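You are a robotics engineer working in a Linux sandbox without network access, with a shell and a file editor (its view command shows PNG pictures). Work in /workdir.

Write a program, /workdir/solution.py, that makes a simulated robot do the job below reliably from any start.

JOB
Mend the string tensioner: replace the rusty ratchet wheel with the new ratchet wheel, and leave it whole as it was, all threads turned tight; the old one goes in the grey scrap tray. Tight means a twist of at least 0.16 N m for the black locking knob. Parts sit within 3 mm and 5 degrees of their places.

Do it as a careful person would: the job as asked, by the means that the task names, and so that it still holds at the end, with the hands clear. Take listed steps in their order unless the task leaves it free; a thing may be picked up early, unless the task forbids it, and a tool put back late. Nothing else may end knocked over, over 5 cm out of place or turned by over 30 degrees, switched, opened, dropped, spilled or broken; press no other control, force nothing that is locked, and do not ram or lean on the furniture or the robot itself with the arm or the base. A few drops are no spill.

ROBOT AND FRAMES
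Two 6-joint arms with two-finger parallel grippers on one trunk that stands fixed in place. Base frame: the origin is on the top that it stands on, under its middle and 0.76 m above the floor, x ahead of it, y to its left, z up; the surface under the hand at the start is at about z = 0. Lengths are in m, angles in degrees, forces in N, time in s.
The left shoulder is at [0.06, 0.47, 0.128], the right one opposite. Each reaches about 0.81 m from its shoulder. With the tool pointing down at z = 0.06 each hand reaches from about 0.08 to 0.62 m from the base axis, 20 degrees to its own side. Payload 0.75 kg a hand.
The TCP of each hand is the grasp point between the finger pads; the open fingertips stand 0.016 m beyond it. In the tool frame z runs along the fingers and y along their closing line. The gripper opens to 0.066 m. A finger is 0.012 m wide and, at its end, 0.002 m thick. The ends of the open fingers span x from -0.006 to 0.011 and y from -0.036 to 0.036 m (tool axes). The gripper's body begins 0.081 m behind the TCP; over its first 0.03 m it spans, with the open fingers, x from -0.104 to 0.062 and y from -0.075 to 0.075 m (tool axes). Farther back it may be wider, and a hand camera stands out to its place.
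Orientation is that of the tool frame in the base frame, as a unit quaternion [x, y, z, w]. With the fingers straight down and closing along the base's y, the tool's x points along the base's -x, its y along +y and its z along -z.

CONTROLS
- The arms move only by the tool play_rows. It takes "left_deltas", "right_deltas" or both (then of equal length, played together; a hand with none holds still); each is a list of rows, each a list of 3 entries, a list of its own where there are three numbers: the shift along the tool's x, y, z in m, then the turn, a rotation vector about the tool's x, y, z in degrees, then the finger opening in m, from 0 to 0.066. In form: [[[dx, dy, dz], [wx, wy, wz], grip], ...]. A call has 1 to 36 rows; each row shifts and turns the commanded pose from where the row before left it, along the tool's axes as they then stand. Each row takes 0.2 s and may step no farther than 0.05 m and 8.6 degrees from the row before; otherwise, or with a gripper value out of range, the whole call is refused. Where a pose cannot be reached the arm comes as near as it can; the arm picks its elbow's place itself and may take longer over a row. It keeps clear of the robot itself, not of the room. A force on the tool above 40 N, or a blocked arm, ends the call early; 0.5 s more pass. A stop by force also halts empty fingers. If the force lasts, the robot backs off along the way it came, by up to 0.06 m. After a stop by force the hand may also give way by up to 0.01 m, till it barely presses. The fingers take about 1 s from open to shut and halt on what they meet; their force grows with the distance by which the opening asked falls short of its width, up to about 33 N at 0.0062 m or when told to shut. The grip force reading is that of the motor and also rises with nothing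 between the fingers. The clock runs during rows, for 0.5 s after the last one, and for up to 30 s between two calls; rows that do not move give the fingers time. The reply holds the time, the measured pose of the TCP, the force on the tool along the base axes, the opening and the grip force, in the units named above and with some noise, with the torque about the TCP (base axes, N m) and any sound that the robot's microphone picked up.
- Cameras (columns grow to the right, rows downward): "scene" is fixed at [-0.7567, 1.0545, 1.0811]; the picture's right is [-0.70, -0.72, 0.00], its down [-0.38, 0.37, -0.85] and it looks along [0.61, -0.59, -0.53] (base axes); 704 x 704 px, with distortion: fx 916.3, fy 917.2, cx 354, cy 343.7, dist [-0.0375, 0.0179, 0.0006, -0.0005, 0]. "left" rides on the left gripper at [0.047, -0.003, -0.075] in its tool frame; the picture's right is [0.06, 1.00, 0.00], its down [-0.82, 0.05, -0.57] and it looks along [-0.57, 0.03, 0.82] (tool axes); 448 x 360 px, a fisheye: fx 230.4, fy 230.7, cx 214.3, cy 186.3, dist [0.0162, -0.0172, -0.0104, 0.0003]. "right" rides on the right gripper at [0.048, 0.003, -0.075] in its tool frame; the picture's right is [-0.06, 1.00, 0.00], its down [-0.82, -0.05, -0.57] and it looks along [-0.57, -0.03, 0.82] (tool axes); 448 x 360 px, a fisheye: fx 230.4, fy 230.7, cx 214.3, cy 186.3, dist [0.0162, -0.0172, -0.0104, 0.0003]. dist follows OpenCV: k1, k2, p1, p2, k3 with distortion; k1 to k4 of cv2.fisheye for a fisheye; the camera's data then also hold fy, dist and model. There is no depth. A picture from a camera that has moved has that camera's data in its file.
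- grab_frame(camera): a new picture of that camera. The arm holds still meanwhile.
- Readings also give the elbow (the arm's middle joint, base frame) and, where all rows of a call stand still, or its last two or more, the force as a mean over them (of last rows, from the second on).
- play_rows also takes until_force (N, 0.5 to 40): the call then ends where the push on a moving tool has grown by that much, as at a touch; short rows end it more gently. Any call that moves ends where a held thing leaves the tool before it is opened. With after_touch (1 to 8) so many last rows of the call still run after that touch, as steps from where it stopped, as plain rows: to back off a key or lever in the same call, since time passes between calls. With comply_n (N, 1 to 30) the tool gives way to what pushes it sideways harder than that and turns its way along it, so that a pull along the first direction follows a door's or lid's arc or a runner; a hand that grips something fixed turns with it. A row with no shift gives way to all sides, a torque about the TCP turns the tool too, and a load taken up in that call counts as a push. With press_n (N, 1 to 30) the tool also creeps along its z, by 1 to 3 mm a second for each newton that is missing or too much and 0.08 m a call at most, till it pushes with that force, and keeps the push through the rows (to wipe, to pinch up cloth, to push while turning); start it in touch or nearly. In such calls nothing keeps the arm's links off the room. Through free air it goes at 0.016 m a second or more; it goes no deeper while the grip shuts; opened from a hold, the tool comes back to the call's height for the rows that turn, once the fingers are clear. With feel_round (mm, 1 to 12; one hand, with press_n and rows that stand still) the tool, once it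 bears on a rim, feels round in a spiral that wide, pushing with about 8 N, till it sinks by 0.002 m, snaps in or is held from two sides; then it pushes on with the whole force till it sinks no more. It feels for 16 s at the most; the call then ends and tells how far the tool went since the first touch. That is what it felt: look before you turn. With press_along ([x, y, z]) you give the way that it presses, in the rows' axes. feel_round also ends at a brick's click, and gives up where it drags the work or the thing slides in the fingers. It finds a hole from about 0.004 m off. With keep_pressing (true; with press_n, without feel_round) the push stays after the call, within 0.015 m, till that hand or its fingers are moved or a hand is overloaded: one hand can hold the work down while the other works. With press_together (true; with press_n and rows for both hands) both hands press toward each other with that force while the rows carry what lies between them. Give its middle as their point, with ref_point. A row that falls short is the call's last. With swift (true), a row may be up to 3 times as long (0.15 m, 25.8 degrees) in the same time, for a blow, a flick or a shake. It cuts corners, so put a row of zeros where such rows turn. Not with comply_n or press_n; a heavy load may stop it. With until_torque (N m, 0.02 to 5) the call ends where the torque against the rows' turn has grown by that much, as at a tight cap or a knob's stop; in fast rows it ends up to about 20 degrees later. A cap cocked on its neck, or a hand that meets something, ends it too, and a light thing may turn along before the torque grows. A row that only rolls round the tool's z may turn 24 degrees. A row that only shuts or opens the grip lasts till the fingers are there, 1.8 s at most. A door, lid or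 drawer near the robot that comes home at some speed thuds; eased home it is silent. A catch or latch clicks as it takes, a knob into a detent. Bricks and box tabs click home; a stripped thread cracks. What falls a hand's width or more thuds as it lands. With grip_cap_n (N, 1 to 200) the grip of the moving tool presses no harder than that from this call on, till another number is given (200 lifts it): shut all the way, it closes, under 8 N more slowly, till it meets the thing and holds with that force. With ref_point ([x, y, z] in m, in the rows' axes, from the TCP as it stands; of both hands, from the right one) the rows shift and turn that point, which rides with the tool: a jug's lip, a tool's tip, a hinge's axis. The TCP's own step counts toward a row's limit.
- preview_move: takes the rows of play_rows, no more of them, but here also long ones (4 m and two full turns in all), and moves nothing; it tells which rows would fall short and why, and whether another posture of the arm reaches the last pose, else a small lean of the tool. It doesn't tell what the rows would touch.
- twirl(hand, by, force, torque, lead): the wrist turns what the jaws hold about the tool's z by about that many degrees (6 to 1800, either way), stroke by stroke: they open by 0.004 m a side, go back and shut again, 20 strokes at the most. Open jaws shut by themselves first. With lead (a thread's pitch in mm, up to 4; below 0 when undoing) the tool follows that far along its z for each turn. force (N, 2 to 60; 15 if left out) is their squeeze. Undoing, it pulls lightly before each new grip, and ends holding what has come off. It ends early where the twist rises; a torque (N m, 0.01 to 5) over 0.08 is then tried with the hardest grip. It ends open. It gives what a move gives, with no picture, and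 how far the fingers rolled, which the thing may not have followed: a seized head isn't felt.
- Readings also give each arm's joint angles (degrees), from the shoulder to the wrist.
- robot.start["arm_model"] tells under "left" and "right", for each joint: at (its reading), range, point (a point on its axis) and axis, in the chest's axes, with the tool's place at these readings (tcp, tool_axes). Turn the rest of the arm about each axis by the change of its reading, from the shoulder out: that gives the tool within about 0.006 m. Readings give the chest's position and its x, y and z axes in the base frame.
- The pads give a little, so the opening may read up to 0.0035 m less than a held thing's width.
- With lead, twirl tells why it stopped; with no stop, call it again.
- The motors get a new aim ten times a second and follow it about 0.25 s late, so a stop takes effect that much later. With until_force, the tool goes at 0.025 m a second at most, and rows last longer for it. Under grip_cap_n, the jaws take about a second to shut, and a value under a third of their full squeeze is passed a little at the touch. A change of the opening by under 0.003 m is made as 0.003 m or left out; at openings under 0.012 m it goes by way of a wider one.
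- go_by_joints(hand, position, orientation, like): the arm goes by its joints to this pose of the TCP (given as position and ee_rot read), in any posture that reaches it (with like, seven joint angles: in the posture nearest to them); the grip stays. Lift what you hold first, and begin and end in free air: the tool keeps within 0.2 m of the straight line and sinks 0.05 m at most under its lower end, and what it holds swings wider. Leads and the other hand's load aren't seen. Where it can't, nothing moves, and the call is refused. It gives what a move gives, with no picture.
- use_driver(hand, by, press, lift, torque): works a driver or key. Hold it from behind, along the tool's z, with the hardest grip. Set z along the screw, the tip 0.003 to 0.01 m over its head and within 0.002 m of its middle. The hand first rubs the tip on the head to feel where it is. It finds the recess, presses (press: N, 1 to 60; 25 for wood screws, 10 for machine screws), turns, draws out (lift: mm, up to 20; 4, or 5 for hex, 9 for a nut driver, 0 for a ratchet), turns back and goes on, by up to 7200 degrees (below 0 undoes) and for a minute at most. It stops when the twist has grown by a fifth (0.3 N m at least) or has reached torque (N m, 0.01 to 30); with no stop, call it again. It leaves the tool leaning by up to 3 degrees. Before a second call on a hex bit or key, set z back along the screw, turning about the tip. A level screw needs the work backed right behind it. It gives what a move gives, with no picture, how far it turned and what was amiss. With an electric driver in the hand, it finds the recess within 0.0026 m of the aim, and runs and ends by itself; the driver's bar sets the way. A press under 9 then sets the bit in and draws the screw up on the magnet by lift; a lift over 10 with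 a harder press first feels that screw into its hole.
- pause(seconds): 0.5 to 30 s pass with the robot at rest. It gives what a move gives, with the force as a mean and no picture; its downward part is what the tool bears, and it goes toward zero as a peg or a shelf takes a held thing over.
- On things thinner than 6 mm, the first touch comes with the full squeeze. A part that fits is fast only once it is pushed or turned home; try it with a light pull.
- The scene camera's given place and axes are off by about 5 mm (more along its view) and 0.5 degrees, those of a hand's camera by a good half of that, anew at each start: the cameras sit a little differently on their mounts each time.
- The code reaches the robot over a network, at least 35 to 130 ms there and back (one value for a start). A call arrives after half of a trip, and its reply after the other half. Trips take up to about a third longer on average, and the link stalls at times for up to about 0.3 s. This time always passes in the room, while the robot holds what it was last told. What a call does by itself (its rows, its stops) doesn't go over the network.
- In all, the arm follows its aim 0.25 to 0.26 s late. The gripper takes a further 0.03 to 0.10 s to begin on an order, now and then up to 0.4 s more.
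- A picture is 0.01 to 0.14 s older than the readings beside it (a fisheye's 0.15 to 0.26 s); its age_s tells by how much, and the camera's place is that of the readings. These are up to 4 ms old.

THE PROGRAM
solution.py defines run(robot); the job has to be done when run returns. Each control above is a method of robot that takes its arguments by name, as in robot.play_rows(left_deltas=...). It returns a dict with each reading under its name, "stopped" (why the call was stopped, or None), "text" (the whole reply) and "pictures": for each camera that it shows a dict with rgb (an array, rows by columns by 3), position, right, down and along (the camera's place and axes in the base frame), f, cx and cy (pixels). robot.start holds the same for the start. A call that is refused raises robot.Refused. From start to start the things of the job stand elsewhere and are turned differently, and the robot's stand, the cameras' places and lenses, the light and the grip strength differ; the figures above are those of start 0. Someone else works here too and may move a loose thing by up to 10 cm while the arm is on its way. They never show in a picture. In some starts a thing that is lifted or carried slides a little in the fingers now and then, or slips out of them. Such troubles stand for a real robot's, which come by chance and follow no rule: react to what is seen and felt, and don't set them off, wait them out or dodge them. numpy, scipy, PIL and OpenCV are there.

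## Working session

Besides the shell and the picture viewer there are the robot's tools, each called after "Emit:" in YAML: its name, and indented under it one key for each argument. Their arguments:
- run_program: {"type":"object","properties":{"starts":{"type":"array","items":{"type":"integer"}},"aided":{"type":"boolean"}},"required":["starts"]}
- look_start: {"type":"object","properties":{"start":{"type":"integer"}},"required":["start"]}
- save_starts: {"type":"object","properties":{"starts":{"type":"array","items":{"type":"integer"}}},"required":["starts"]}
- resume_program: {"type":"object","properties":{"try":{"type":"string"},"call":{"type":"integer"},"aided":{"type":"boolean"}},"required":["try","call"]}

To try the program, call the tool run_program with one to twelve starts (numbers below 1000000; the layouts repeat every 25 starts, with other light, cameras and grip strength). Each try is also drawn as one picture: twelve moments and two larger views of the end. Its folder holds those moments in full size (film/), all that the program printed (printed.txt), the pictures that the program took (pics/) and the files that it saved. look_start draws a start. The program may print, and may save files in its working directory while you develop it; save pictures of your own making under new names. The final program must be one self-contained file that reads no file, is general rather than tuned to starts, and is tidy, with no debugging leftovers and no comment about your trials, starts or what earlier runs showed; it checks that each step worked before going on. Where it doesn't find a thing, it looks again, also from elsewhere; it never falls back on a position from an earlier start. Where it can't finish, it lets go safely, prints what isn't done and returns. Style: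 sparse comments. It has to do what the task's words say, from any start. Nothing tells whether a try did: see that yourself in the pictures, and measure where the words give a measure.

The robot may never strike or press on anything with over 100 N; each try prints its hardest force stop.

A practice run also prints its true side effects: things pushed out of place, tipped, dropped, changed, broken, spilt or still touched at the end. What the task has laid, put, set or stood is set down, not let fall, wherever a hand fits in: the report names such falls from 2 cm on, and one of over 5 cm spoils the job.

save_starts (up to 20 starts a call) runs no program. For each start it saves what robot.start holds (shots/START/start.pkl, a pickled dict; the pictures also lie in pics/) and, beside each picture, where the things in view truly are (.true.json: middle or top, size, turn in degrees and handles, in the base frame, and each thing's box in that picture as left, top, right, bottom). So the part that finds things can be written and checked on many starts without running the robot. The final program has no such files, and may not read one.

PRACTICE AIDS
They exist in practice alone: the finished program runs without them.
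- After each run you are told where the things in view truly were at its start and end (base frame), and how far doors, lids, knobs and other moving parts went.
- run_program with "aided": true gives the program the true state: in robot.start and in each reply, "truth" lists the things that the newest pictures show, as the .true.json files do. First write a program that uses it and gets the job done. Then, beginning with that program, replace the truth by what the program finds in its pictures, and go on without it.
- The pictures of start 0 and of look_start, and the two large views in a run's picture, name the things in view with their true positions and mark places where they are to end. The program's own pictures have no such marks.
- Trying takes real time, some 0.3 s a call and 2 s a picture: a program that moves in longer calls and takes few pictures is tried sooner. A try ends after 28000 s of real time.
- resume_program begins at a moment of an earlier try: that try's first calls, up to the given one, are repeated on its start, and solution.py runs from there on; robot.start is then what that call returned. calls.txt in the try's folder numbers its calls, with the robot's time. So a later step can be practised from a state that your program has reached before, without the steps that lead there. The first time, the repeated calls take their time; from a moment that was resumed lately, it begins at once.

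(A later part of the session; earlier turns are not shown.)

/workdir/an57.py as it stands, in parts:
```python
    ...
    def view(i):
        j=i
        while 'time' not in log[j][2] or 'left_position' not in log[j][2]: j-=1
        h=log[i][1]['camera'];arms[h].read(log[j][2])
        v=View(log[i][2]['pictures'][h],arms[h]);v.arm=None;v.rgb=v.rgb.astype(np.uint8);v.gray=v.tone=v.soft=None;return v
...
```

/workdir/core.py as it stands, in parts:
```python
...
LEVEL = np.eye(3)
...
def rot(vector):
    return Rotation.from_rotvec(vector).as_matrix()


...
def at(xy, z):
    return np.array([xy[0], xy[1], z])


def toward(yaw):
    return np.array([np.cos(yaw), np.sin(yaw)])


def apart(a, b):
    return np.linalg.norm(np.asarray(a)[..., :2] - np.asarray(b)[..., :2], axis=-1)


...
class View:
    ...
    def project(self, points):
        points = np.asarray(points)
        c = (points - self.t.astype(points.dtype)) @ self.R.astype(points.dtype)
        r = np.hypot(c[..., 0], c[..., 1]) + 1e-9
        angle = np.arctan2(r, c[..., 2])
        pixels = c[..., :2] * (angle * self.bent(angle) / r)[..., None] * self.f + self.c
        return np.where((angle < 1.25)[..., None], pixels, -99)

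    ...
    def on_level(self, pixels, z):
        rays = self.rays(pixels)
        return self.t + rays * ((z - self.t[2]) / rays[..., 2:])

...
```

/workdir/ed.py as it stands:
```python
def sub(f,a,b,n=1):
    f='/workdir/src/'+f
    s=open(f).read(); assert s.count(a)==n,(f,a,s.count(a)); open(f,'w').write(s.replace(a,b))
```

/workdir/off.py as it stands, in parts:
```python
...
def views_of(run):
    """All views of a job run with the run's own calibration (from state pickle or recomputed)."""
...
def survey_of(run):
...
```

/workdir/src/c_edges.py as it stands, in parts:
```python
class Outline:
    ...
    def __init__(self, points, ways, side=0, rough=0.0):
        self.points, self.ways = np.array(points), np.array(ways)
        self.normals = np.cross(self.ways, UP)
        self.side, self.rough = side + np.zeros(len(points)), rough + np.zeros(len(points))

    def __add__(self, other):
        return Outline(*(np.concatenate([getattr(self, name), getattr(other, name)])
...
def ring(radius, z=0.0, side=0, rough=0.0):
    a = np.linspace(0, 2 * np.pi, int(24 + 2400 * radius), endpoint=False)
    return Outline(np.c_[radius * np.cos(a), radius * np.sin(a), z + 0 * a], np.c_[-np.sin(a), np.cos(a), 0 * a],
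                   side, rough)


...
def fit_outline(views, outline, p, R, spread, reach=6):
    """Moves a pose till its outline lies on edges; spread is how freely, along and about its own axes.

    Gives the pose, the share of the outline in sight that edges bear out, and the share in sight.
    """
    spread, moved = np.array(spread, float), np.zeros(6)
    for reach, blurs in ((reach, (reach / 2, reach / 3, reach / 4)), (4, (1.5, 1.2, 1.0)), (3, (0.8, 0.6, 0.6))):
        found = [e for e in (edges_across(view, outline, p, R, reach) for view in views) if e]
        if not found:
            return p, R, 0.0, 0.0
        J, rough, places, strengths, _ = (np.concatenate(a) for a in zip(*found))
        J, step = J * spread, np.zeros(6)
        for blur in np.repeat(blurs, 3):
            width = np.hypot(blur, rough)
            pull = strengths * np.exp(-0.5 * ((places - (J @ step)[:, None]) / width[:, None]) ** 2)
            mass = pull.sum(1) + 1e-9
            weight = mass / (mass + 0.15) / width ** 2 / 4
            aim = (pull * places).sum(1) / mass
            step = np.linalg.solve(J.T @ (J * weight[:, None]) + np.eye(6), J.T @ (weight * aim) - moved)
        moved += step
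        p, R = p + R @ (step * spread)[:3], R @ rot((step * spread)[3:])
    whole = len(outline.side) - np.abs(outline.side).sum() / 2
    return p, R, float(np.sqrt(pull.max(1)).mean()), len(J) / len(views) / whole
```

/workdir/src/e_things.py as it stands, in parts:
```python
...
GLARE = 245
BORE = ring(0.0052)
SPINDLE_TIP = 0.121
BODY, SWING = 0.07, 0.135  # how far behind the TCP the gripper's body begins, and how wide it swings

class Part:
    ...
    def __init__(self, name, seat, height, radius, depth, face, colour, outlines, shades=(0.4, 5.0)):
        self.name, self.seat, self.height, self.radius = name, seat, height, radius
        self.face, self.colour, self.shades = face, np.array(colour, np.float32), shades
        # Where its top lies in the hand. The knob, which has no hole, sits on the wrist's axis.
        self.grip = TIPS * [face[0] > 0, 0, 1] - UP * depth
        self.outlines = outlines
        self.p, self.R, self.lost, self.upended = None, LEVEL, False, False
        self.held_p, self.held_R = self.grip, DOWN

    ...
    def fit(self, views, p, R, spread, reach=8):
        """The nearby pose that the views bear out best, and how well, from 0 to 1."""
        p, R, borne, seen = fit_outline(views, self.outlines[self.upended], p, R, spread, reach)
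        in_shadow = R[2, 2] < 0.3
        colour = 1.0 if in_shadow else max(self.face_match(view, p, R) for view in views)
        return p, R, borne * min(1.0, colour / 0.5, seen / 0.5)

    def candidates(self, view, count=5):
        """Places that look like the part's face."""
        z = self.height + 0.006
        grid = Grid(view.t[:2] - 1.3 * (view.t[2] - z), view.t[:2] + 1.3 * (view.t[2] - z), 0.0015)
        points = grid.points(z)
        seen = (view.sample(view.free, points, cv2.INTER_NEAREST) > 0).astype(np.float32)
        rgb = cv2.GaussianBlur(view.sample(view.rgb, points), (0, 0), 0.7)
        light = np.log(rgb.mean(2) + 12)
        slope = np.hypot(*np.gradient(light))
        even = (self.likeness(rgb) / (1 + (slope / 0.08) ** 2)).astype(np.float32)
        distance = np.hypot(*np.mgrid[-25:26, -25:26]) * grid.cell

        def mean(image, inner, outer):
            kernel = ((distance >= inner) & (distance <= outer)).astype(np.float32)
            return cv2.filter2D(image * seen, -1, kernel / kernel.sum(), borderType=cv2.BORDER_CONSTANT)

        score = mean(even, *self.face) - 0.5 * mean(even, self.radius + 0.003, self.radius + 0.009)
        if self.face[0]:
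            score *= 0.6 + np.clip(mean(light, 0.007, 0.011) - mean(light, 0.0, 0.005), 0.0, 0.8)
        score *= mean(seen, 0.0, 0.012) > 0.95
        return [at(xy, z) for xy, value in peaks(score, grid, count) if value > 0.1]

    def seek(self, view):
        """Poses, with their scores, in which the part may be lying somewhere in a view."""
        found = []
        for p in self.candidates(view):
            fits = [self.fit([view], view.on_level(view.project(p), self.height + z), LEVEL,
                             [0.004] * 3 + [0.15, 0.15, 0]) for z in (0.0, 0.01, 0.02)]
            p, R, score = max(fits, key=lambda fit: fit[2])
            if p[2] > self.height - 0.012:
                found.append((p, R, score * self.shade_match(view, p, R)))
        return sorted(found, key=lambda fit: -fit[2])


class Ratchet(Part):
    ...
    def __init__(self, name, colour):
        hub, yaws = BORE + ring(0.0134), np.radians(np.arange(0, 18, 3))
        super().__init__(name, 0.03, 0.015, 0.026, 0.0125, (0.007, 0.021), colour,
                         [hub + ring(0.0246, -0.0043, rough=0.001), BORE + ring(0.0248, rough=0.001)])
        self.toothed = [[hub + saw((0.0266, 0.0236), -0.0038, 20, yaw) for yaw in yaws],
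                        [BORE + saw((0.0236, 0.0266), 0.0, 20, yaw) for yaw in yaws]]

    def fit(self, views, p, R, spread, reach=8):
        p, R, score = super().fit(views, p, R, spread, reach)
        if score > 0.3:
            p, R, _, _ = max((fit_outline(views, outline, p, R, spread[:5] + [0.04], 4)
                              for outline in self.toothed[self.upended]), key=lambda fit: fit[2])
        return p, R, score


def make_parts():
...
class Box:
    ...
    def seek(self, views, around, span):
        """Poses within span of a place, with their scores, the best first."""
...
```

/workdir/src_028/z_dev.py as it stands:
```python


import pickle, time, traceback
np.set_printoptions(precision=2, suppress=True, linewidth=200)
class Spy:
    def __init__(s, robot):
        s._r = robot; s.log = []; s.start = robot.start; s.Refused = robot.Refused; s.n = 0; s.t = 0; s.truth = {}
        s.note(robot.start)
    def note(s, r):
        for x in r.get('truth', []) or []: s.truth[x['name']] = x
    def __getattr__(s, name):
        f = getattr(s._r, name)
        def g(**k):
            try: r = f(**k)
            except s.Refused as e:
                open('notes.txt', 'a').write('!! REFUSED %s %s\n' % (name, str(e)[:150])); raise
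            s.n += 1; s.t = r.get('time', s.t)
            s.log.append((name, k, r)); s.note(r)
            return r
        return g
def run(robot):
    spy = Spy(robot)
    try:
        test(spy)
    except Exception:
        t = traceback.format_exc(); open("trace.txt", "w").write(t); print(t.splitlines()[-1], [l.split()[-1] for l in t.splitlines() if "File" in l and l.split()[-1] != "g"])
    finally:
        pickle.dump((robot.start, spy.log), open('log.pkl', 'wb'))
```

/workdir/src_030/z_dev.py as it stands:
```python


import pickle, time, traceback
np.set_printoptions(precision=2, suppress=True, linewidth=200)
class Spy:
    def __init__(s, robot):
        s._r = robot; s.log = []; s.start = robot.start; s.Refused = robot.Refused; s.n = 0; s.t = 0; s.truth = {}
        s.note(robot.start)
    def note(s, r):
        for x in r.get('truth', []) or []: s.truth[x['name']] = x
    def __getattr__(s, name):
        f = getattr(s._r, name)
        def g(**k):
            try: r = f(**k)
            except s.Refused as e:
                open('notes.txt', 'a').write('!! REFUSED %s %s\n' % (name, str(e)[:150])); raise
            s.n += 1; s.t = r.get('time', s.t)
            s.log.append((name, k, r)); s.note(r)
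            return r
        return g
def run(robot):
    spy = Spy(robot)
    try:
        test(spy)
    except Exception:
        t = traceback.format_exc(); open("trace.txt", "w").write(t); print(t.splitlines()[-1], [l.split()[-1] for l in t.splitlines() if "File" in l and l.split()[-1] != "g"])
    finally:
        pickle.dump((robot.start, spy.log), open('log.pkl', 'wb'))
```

```bash
cd /workdir && python3 - <<'E'
from ed import sub
sub('c_edges.py', '''        self.side, self.rough = side + np.zeros(len(points)), rough + np.zeros(len(points))
''', '''        self.side, self.rough = side + np.zeros(len(points)), rough + np.zeros(len(points))
        self.visible = len(points) - np.abs(self.side).sum() / 2
''')
sub('c_edges.py', '''    whole = len(outline.side) - np.abs(outline.side).sum() / 2
    return p, R, float(np.sqrt(pull.max(1)).mean()), len(J) / len(views) / whole
''', '''    return p, R, float(np.sqrt(pull.max(1)).mean()), len(J) / len(views) / outline.visible
''')
sub('e_things.py', "        self.outlines = outlines\n", "        self.outlines, self.details = outlines, [[outline] for outline in outlines]\n")
sub('e_things.py', "self.toothed = [[hub", "self.details = [[hub")
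sub('e_things.py', '''            p, R, _, _ = max((fit_outline(views, outline, p, R, spread[:5] + [0.04], 4)
                              for outline in self.toothed[self.upended]), key=lambda fit: fit[2])
''', '''            p, R, _ = self.fit_details(views, p, R, spread[:5] + [0.04])
''')
sub('e_things.py', '''    def candidates(self, view, count=5):
''', '''    def fit_details(self, views, p, R, spread):
        """A pose from the finest outline, and the weight of the evidence for the face that is thought to be up."""
        fits = [fit_outline(views, outline, p, R, spread, 4) for outline in self.details[self.upended]]
        p, R, borne, _ = max(fits, key=lambda fit: fit[2])
        return p, R, borne * np.sqrt(self.details[self.upended][0].visible)

    def turned_over(self):
        part = copy.copy(self)
        part.upended = not self.upended
        return part

    def fit_loose(self, views, starts, reach=8):
        """The best pose near any of some poses, its score, and whether the part is upended in it."""
        found = []
        for part in [self, self.turned_over()][:len(self.outlines)]:
            p, R, score = max((part.fit(views, p, R, [0.004] * 3 + [0.15, 0.15, 0], reach) for p, R in starts),
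                              key=lambda fit: fit[2])
            weight = part.fit_details(views, p, R, [0.001] * 3 + [0, 0, 0.04])[2]
            found.append((weight, p, R, score, part.upended))
        return max(found, key=lambda fit: fit[0])[1:]

    def candidates(self, view, count=5):
''')
sub('e_things.py', '''    def seek(self, view):
        """Poses, with their scores, in which the part may be lying somewhere in a view."""
        found = []
        for p in self.candidates(view):
            fits = [self.fit([view], view.on_level(view.project(p), self.height + z), LEVEL,
                             [0.004] * 3 + [0.15, 0.15, 0]) for z in (0.0, 0.01, 0.02)]
            p, R, score = max(fits, key=lambda fit: fit[2])
''', '''    def seek(self, view, leanings=()):
        """Poses, with their scores, in which the part may be lying somewhere in a view."""
        found, lies = [], [(z, LEVEL) for z in (0.0, 0.01, 0.02)] + [(z, R) for z in (0.012, 0.035) for R in leanings]
        for p in self.candidates(view):
            p, R, score, _ = self.fit_loose([view], [(view.on_level(view.project(p), self.height + z), R)
                                                     for z, R in lies])
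''')
sub('e_things.py', "BORE = ring(0.0052)\n", "BORE = ring(0.0052)\nLEANINGS = [rot(at(0.65 * toward(yaw), 0.0)) for yaw in np.radians(np.arange(0, 360, 60))]\n")
E
./mk.sh tj x1; cat > an59.py <<'E'
from off import *
import sys
for run,name in (('030_start1000','blue'),('030_start1003','brass'),('030_start1015','blue'),('030_start1001','blue'),('028_start88','new'),('030_start1013','rusty')):
    lines=[l.split() for l in open(f'runs/{run}/notes.txt')]
    n0=[int(w[0]) for w in lines if 'check_hold' in w and name in w][-1]
    arms,V,st,log=views_of(run);del log
    V=[v for v in V if v.n>n0];part={p.name.split()[0]:p for p in make_parts()}[name]
    T=V[2].truth[part.name];print(run,T['centre'],T['tilt'])
    for v in V[:3]+V[8:10]:
        t=time.time();f=part.seek(v,LEANINGS);c=np.array(T['centre'])+v.off
        print('  %.1fs'%(time.time()-t),['%.2f %s t%.0f'%(s,((p-c)*1000).round() if np.linalg.norm(p-c)<.03 else 'x',np.degrees(np.arccos(R[2,2]))) for p,R,s in f])
    del V
E
python3 an59.py
```

```text
030_start1000 [0.218, -0.082, 0.02] 143
  0.7s ['0.58 [-4. -1.  5.] t41', '0.40 [5. 1. 9.] t8', '0.31 [-0.  7. 11.] t38', '0.22 [ 13. -17.   2.] t33', '0.21 [11. 17.  5.] t22']
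  0.7s ['0.67 [-3. -0.  4.] t42', '0.43 [ 6.  0. -8.] t11', '0.33 [  5. -10.   7.] t48', '0.27 [12.  8.  1.] t38', '0.18 [ 5. 22.  6.] t47']
  0.7s ['0.66 [-4. -1.  5.] t40', '0.40 [9. 1. 8.] t45', '0.27 [  4. -10.   9.] t43', '0.16 [-6. 18.  4.] t21', '0.15 x t41']
  0.7s ['0.63 [-2. -0.  2.] t42', '0.41 [ 6. -1. -4.] t6', '0.29 x t32', '0.19 [16. 12.  7.] t35', '0.14 x t50']
  0.7s ['0.68 [-3. -1.  6.] t40', '0.37 [10. -0.  8.] t42', '0.21 x t37', '0.19 [-9. 12.  6.] t30', '0.16 x t39']
030_start1003 [0.26, 0.113, 0.02] 36
  0.7s ['0.64 [-0.  5.  6.] t39', '0.31 x t41', '0.29 x t35', '0.27 x t30', '0.27 x t52']
  0.7s ['0.61 [0. 4. 6.] t34', '0.35 [-9.  0. 26.] t46', '0.30 x t26', '0.30 x t45', '0.26 x t38']
  0.7s ['0.64 [0. 5. 5.] t38', '0.37 x t36', '0.35 x t53', '0.30 [-11.  -3.  19.] t22', '0.25 x t28']
  0.7s ['0.48 x t48', '0.36 x t56', '0.34 x t38', '0.28 x t42', '0.23 x t37']
  0.7s ['0.37 x t46', '0.27 x t47', '0.23 x t44', '0.21 x t46', '0.19 x t40']
030_start1015 [0.185, 0.082, 0.045] 127
  0.3s ['0.41 [ 5. -9.  7.] t34', '0.38 [1. 5. 5.] t56']
  0.2s ['0.43 [ 1. -8.  5.] t28']
  0.2s ['0.61 [ 1. -8.  0.] t47']
  0.2s ['0.32 [ 5. -1.  4.] t44']
  0.1s []
030_start1001 [0.154, -0.243, 0.007] 180
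  0.3s ['0.32 x t47', '0.23 x t53']
  0.1s []
  0.7s ['0.62 [ 4. -1.  8.] t3', '0.24 x t50', '0.23 x t54', '0.21 [23. -1. 16.] t51', '0.13 [ 12. -17.  17.] t35']
  0.4s ['0.22 x t43', '0.22 [ 5. 20. 19.] t35', '0.17 x t38']
  0.7s ['0.63 [ 4. -1.  9.] t2', '0.35 x t50', '0.20 x t14', '0.20 x t16', '0.11 [  8. -23.   6.] t6']
028_start88 [0.155, 0.067, 0.018] 27
  1.4s ['0.46 x t40', '0.39 x t47', '0.37 x t44', '0.30 x t30', '0.18 x t30']
  2.9s ['0.76 x t53', '0.60 [ 0.  2. 16.] t25', '0.52 x t43', '0.47 x t46', '0.24 x t45']
  1.3s ['0.47 x t3', '0.20 x t32', '0.20 x t44', '0.19 x t38', '0.19 x t33']
030_start1013 [0.264, -0.154, 0.013] 12
  2.6s ['0.66 x t35', '0.63 x t5', '0.54 [1. 1. 4.] t11', '0.42 x t31', '0.35 x t36']
  2.7s ['0.85 x t41', '0.73 x t40', '0.53 [-1.  0. 11.] t10', '0.49 x t38', '0.34 x t40']
  3.7s ['0.53 [-0.  1.  8.] t10', '0.38 x t53', '0.37 x t50', '0.35 x t33', '0.35 x t38']
  2.0s ['0.64 x t1', '0.35 x t33', '0.33 x t6', '0.32 x t8', '0.30 x t37']
  0.8s ['0.29 x t29', '0.21 x t34', '0.20 x t51', '0.19 x t42', '0.17 x t37']
```

```bash
cd /workdir && python3 - <<'E'
from ed import sub
sub('e_things.py', '''        """A pose from the finest outline, and the weight of the evidence for the face that is thought to be up."""
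        fits = [fit_outline(views, outline, p, R, spread, 4) for outline in self.details[self.upended]]
        p, R, borne, _ = max(fits, key=lambda fit: fit[2])
        return p, R, borne * np.sqrt(self.details[self.upended][0].visible)
''', '''        fits = [fit_outline(views, outline, p, R, spread, 4) for outline in self.details[self.upended]]
        return max(fits, key=lambda fit: fit[2])[:3]
''')
sub('e_things.py', '''            weight = part.fit_details(views, p, R, [0.001] * 3 + [0, 0, 0.04])[2]
            found.append((weight, p, R, score, part.upended))
''', '''            borne = part.fit_details(views, p, R, [0.001] * 3 + [0, 0, 0.04])[2]
            evidence = borne * np.sqrt(part.details[part.upended][0].visible)
            found.append((evidence, p, R, min(score, 1.3 * borne), part.upended))
''')
E
./mk.sh tj x1; python3 an59.py | tail -10; cat > an60.py <<'E'
from off import *
import sys
for d in sorted(sum([glob.glob('runs/'+a) for a in sys.argv[1:]],[])):
    run=d.split('/')[1]
    S,V,T=survey_of(run);part=make_parts()[1];c=S['things'][1][0]
    t=time.time();f=[x for v in V[:5] for x in part.seek(v)]
    print(run,'%.1fs'%(time.time()-t),'true',sorted([round(s,2) for p,R,s in f if apart(p,c)<.012])[::-1][:3],'false',sorted([round(s,2) for p,R,s in f if apart(p,c)>.012])[::-1][:2])
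E
python3 an60.py '027*' '028*'
```

```text
028_start88 [0.155, 0.067, 0.018] 27
  1.4s ['0.46 x t40', '0.39 x t47', '0.37 x t44', '0.28 x t30', '0.18 x t30']
  2.8s ['0.76 x t53', '0.57 [ 0.  2. 16.] t25', '0.52 x t43', '0.47 x t46', '0.24 x t45']
  1.4s ['0.40 x t3', '0.20 x t32', '0.19 x t38', '0.19 x t33', '0.18 x t44']
030_start1013 [0.264, -0.154, 0.013] 12
  2.6s ['0.66 x t35', '0.50 [1. 1. 4.] t11', '0.42 x t31', '0.36 x t5', '0.35 x t36']
  2.6s ['0.85 x t41', '0.73 x t40', '0.49 x t38', '0.48 [-1.  0. 11.] t10', '0.34 x t40']
  3.7s ['0.53 [-0.  1.  8.] t10', '0.38 x t53', '0.37 x t50', '0.35 x t38', '0.34 x t33']
  2.0s ['0.64 x t1', '0.35 x t33', '0.33 x t6', '0.32 x t8', '0.30 x t37']
  0.8s ['0.19 x t34', '0.19 x t29', '0.18 x t51', '0.17 x t42', '0.15 x t37']
027_start52 3.6s true [0.53, 0.52, 0.51] false [0.42, 0.41]
027_start58 2.8s true [0.61, 0.57, 0.52] false [0.33, 0.31]
027_start61 3.0s true [0.61, 0.6, 0.57] false [0.44, 0.42]
027_start76 3.0s true [0.58, 0.58, 0.57] false [0.38, 0.37]
027_start87 2.8s true [0.56, 0.56, 0.55] false [0.46, 0.41]
027_start90 2.5s true [0.59, 0.58, 0.56] false [0.3, 0.27]
027_start91 3.2s true [0.52, 0.52, 0.52] false [0.5, 0.46]
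027_start92 2.8s true [0.53, 0.52] false [0.44, 0.43]
027_start93 2.6s true [0.54, 0.53] false [0.36, 0.33]
027_start94 3.5s true [0.57, 0.54, 0.53] false [0.38, 0.37]
027_start97 3.0s true [0.59, 0.53, 0.51] false [0.42, 0.36]
027_start99 3.5s true [0.65, 0.64, 0.64] false [0.45, 0.42]
028_start26 3.2s true [0.51, 0.5, 0.49] false [0.46, 0.35]
028_start37 3.0s true [0.5, 0.48, 0.42] false [0.41, 0.32]
028_start41 2.9s true [0.55, 0.52, 0.52] false [0.3, 0.23]
028_start44 3.4s true [0.65, 0.63, 0.62] false [0.36, 0.36]
028_start53 3.0s true [0.54, 0.5, 0.49] false [0.36, np.float32(0.27)]
028_start54 3.6s true [0.54, 0.53, 0.51] false [0.37, 0.34]
028_start65 2.9s true [0.6, 0.59, 0.59] false [0.35, 0.27]
028_start72 3.0s true [0.63, 0.62, 0.58] false [0.29, 0.28]
028_start88 3.1s true [0.6, 0.51] false [0.42, 0.34]
028_start89 3.4s true [0.6, 0.57, 0.55] false [0.38, 0.32]
028_start90 2.8s true [0.58, 0.57, 0.57] false [0.27, 0.26]
028_start95 3.5s true [0.6, 0.6, 0.58] false [0.39, 0.3]
```

```bash
cd /workdir && ls && wc -l src/*.py && cat mk.sh && cat ed.py
```

```text
an1.py
an10.py
an11.py
an12.py
an13.py
an14.py
an15.py
an16.py
an17.py
an18.py
an19.py
an2.py
an20.py
an21.py
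an22.py
an23.py
an24.py
an25.py
an26.py
an27.py
an28.py
an29.py
an3.py
an30.py
an31.py
an32.py
an33.py
an34.py
an35.py
an36.py
an37.py
an38.py
an39.py
an4.py
an40.py
an41.py
an42.py
an43.py
an44.py
an45.py
an46.py
an47.py
an47l.py
an48.py
an49.py
an5.py
an50.py
an51.py
an52.py
an53.py
an54.py
an55.py
an56.py
an57.py
an58.py
an59.py
an6.py
an60.py
an7.py
an8.py
an9.py
brief.sh
calls.py
core.py
ed.py
kin.py
mk.sh
off.py
pics
replay.py
runs
sheet.py
shots
solution.py
src
src_017
src_024
src_026
src_028
src_030
start0
v
vis0.py
wl.py
  263 src/a_arm.py
  111 src/b_view.py
  147 src/c_edges.py
   92 src/d_calibrate.py
  241 src/e_things.py
  113 src/f_bench.py
  635 src/g_job.py
   28 src/t1.py
   22 src/t2.py
   41 src/t3.py
   32 src/t4.py
   49 src/t5.py
   17 src/t6.py
   26 src/t7.py
   20 src/t8.py
   18 src/t9.py
   28 src/tf.py
  100 src/tj.py
    8 src/x1.py
   28 src/z_dev.py
 2019 total
#!/bin/bash
cd /workdir; cat src/[a-h]_*.py $(for t in "$@"; do echo src/$t.py; done) src/z_dev.py > solution.py; cat src/[a-h]_*.py > core.py; python3 -c "import solution"
def sub(f,a,b,n=1):
    f='/workdir/src/'+f
    s=open(f).read(); assert s.count(a)==n,(f,a,s.count(a)); open(f,'w').write(s.replace(a,b))
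```

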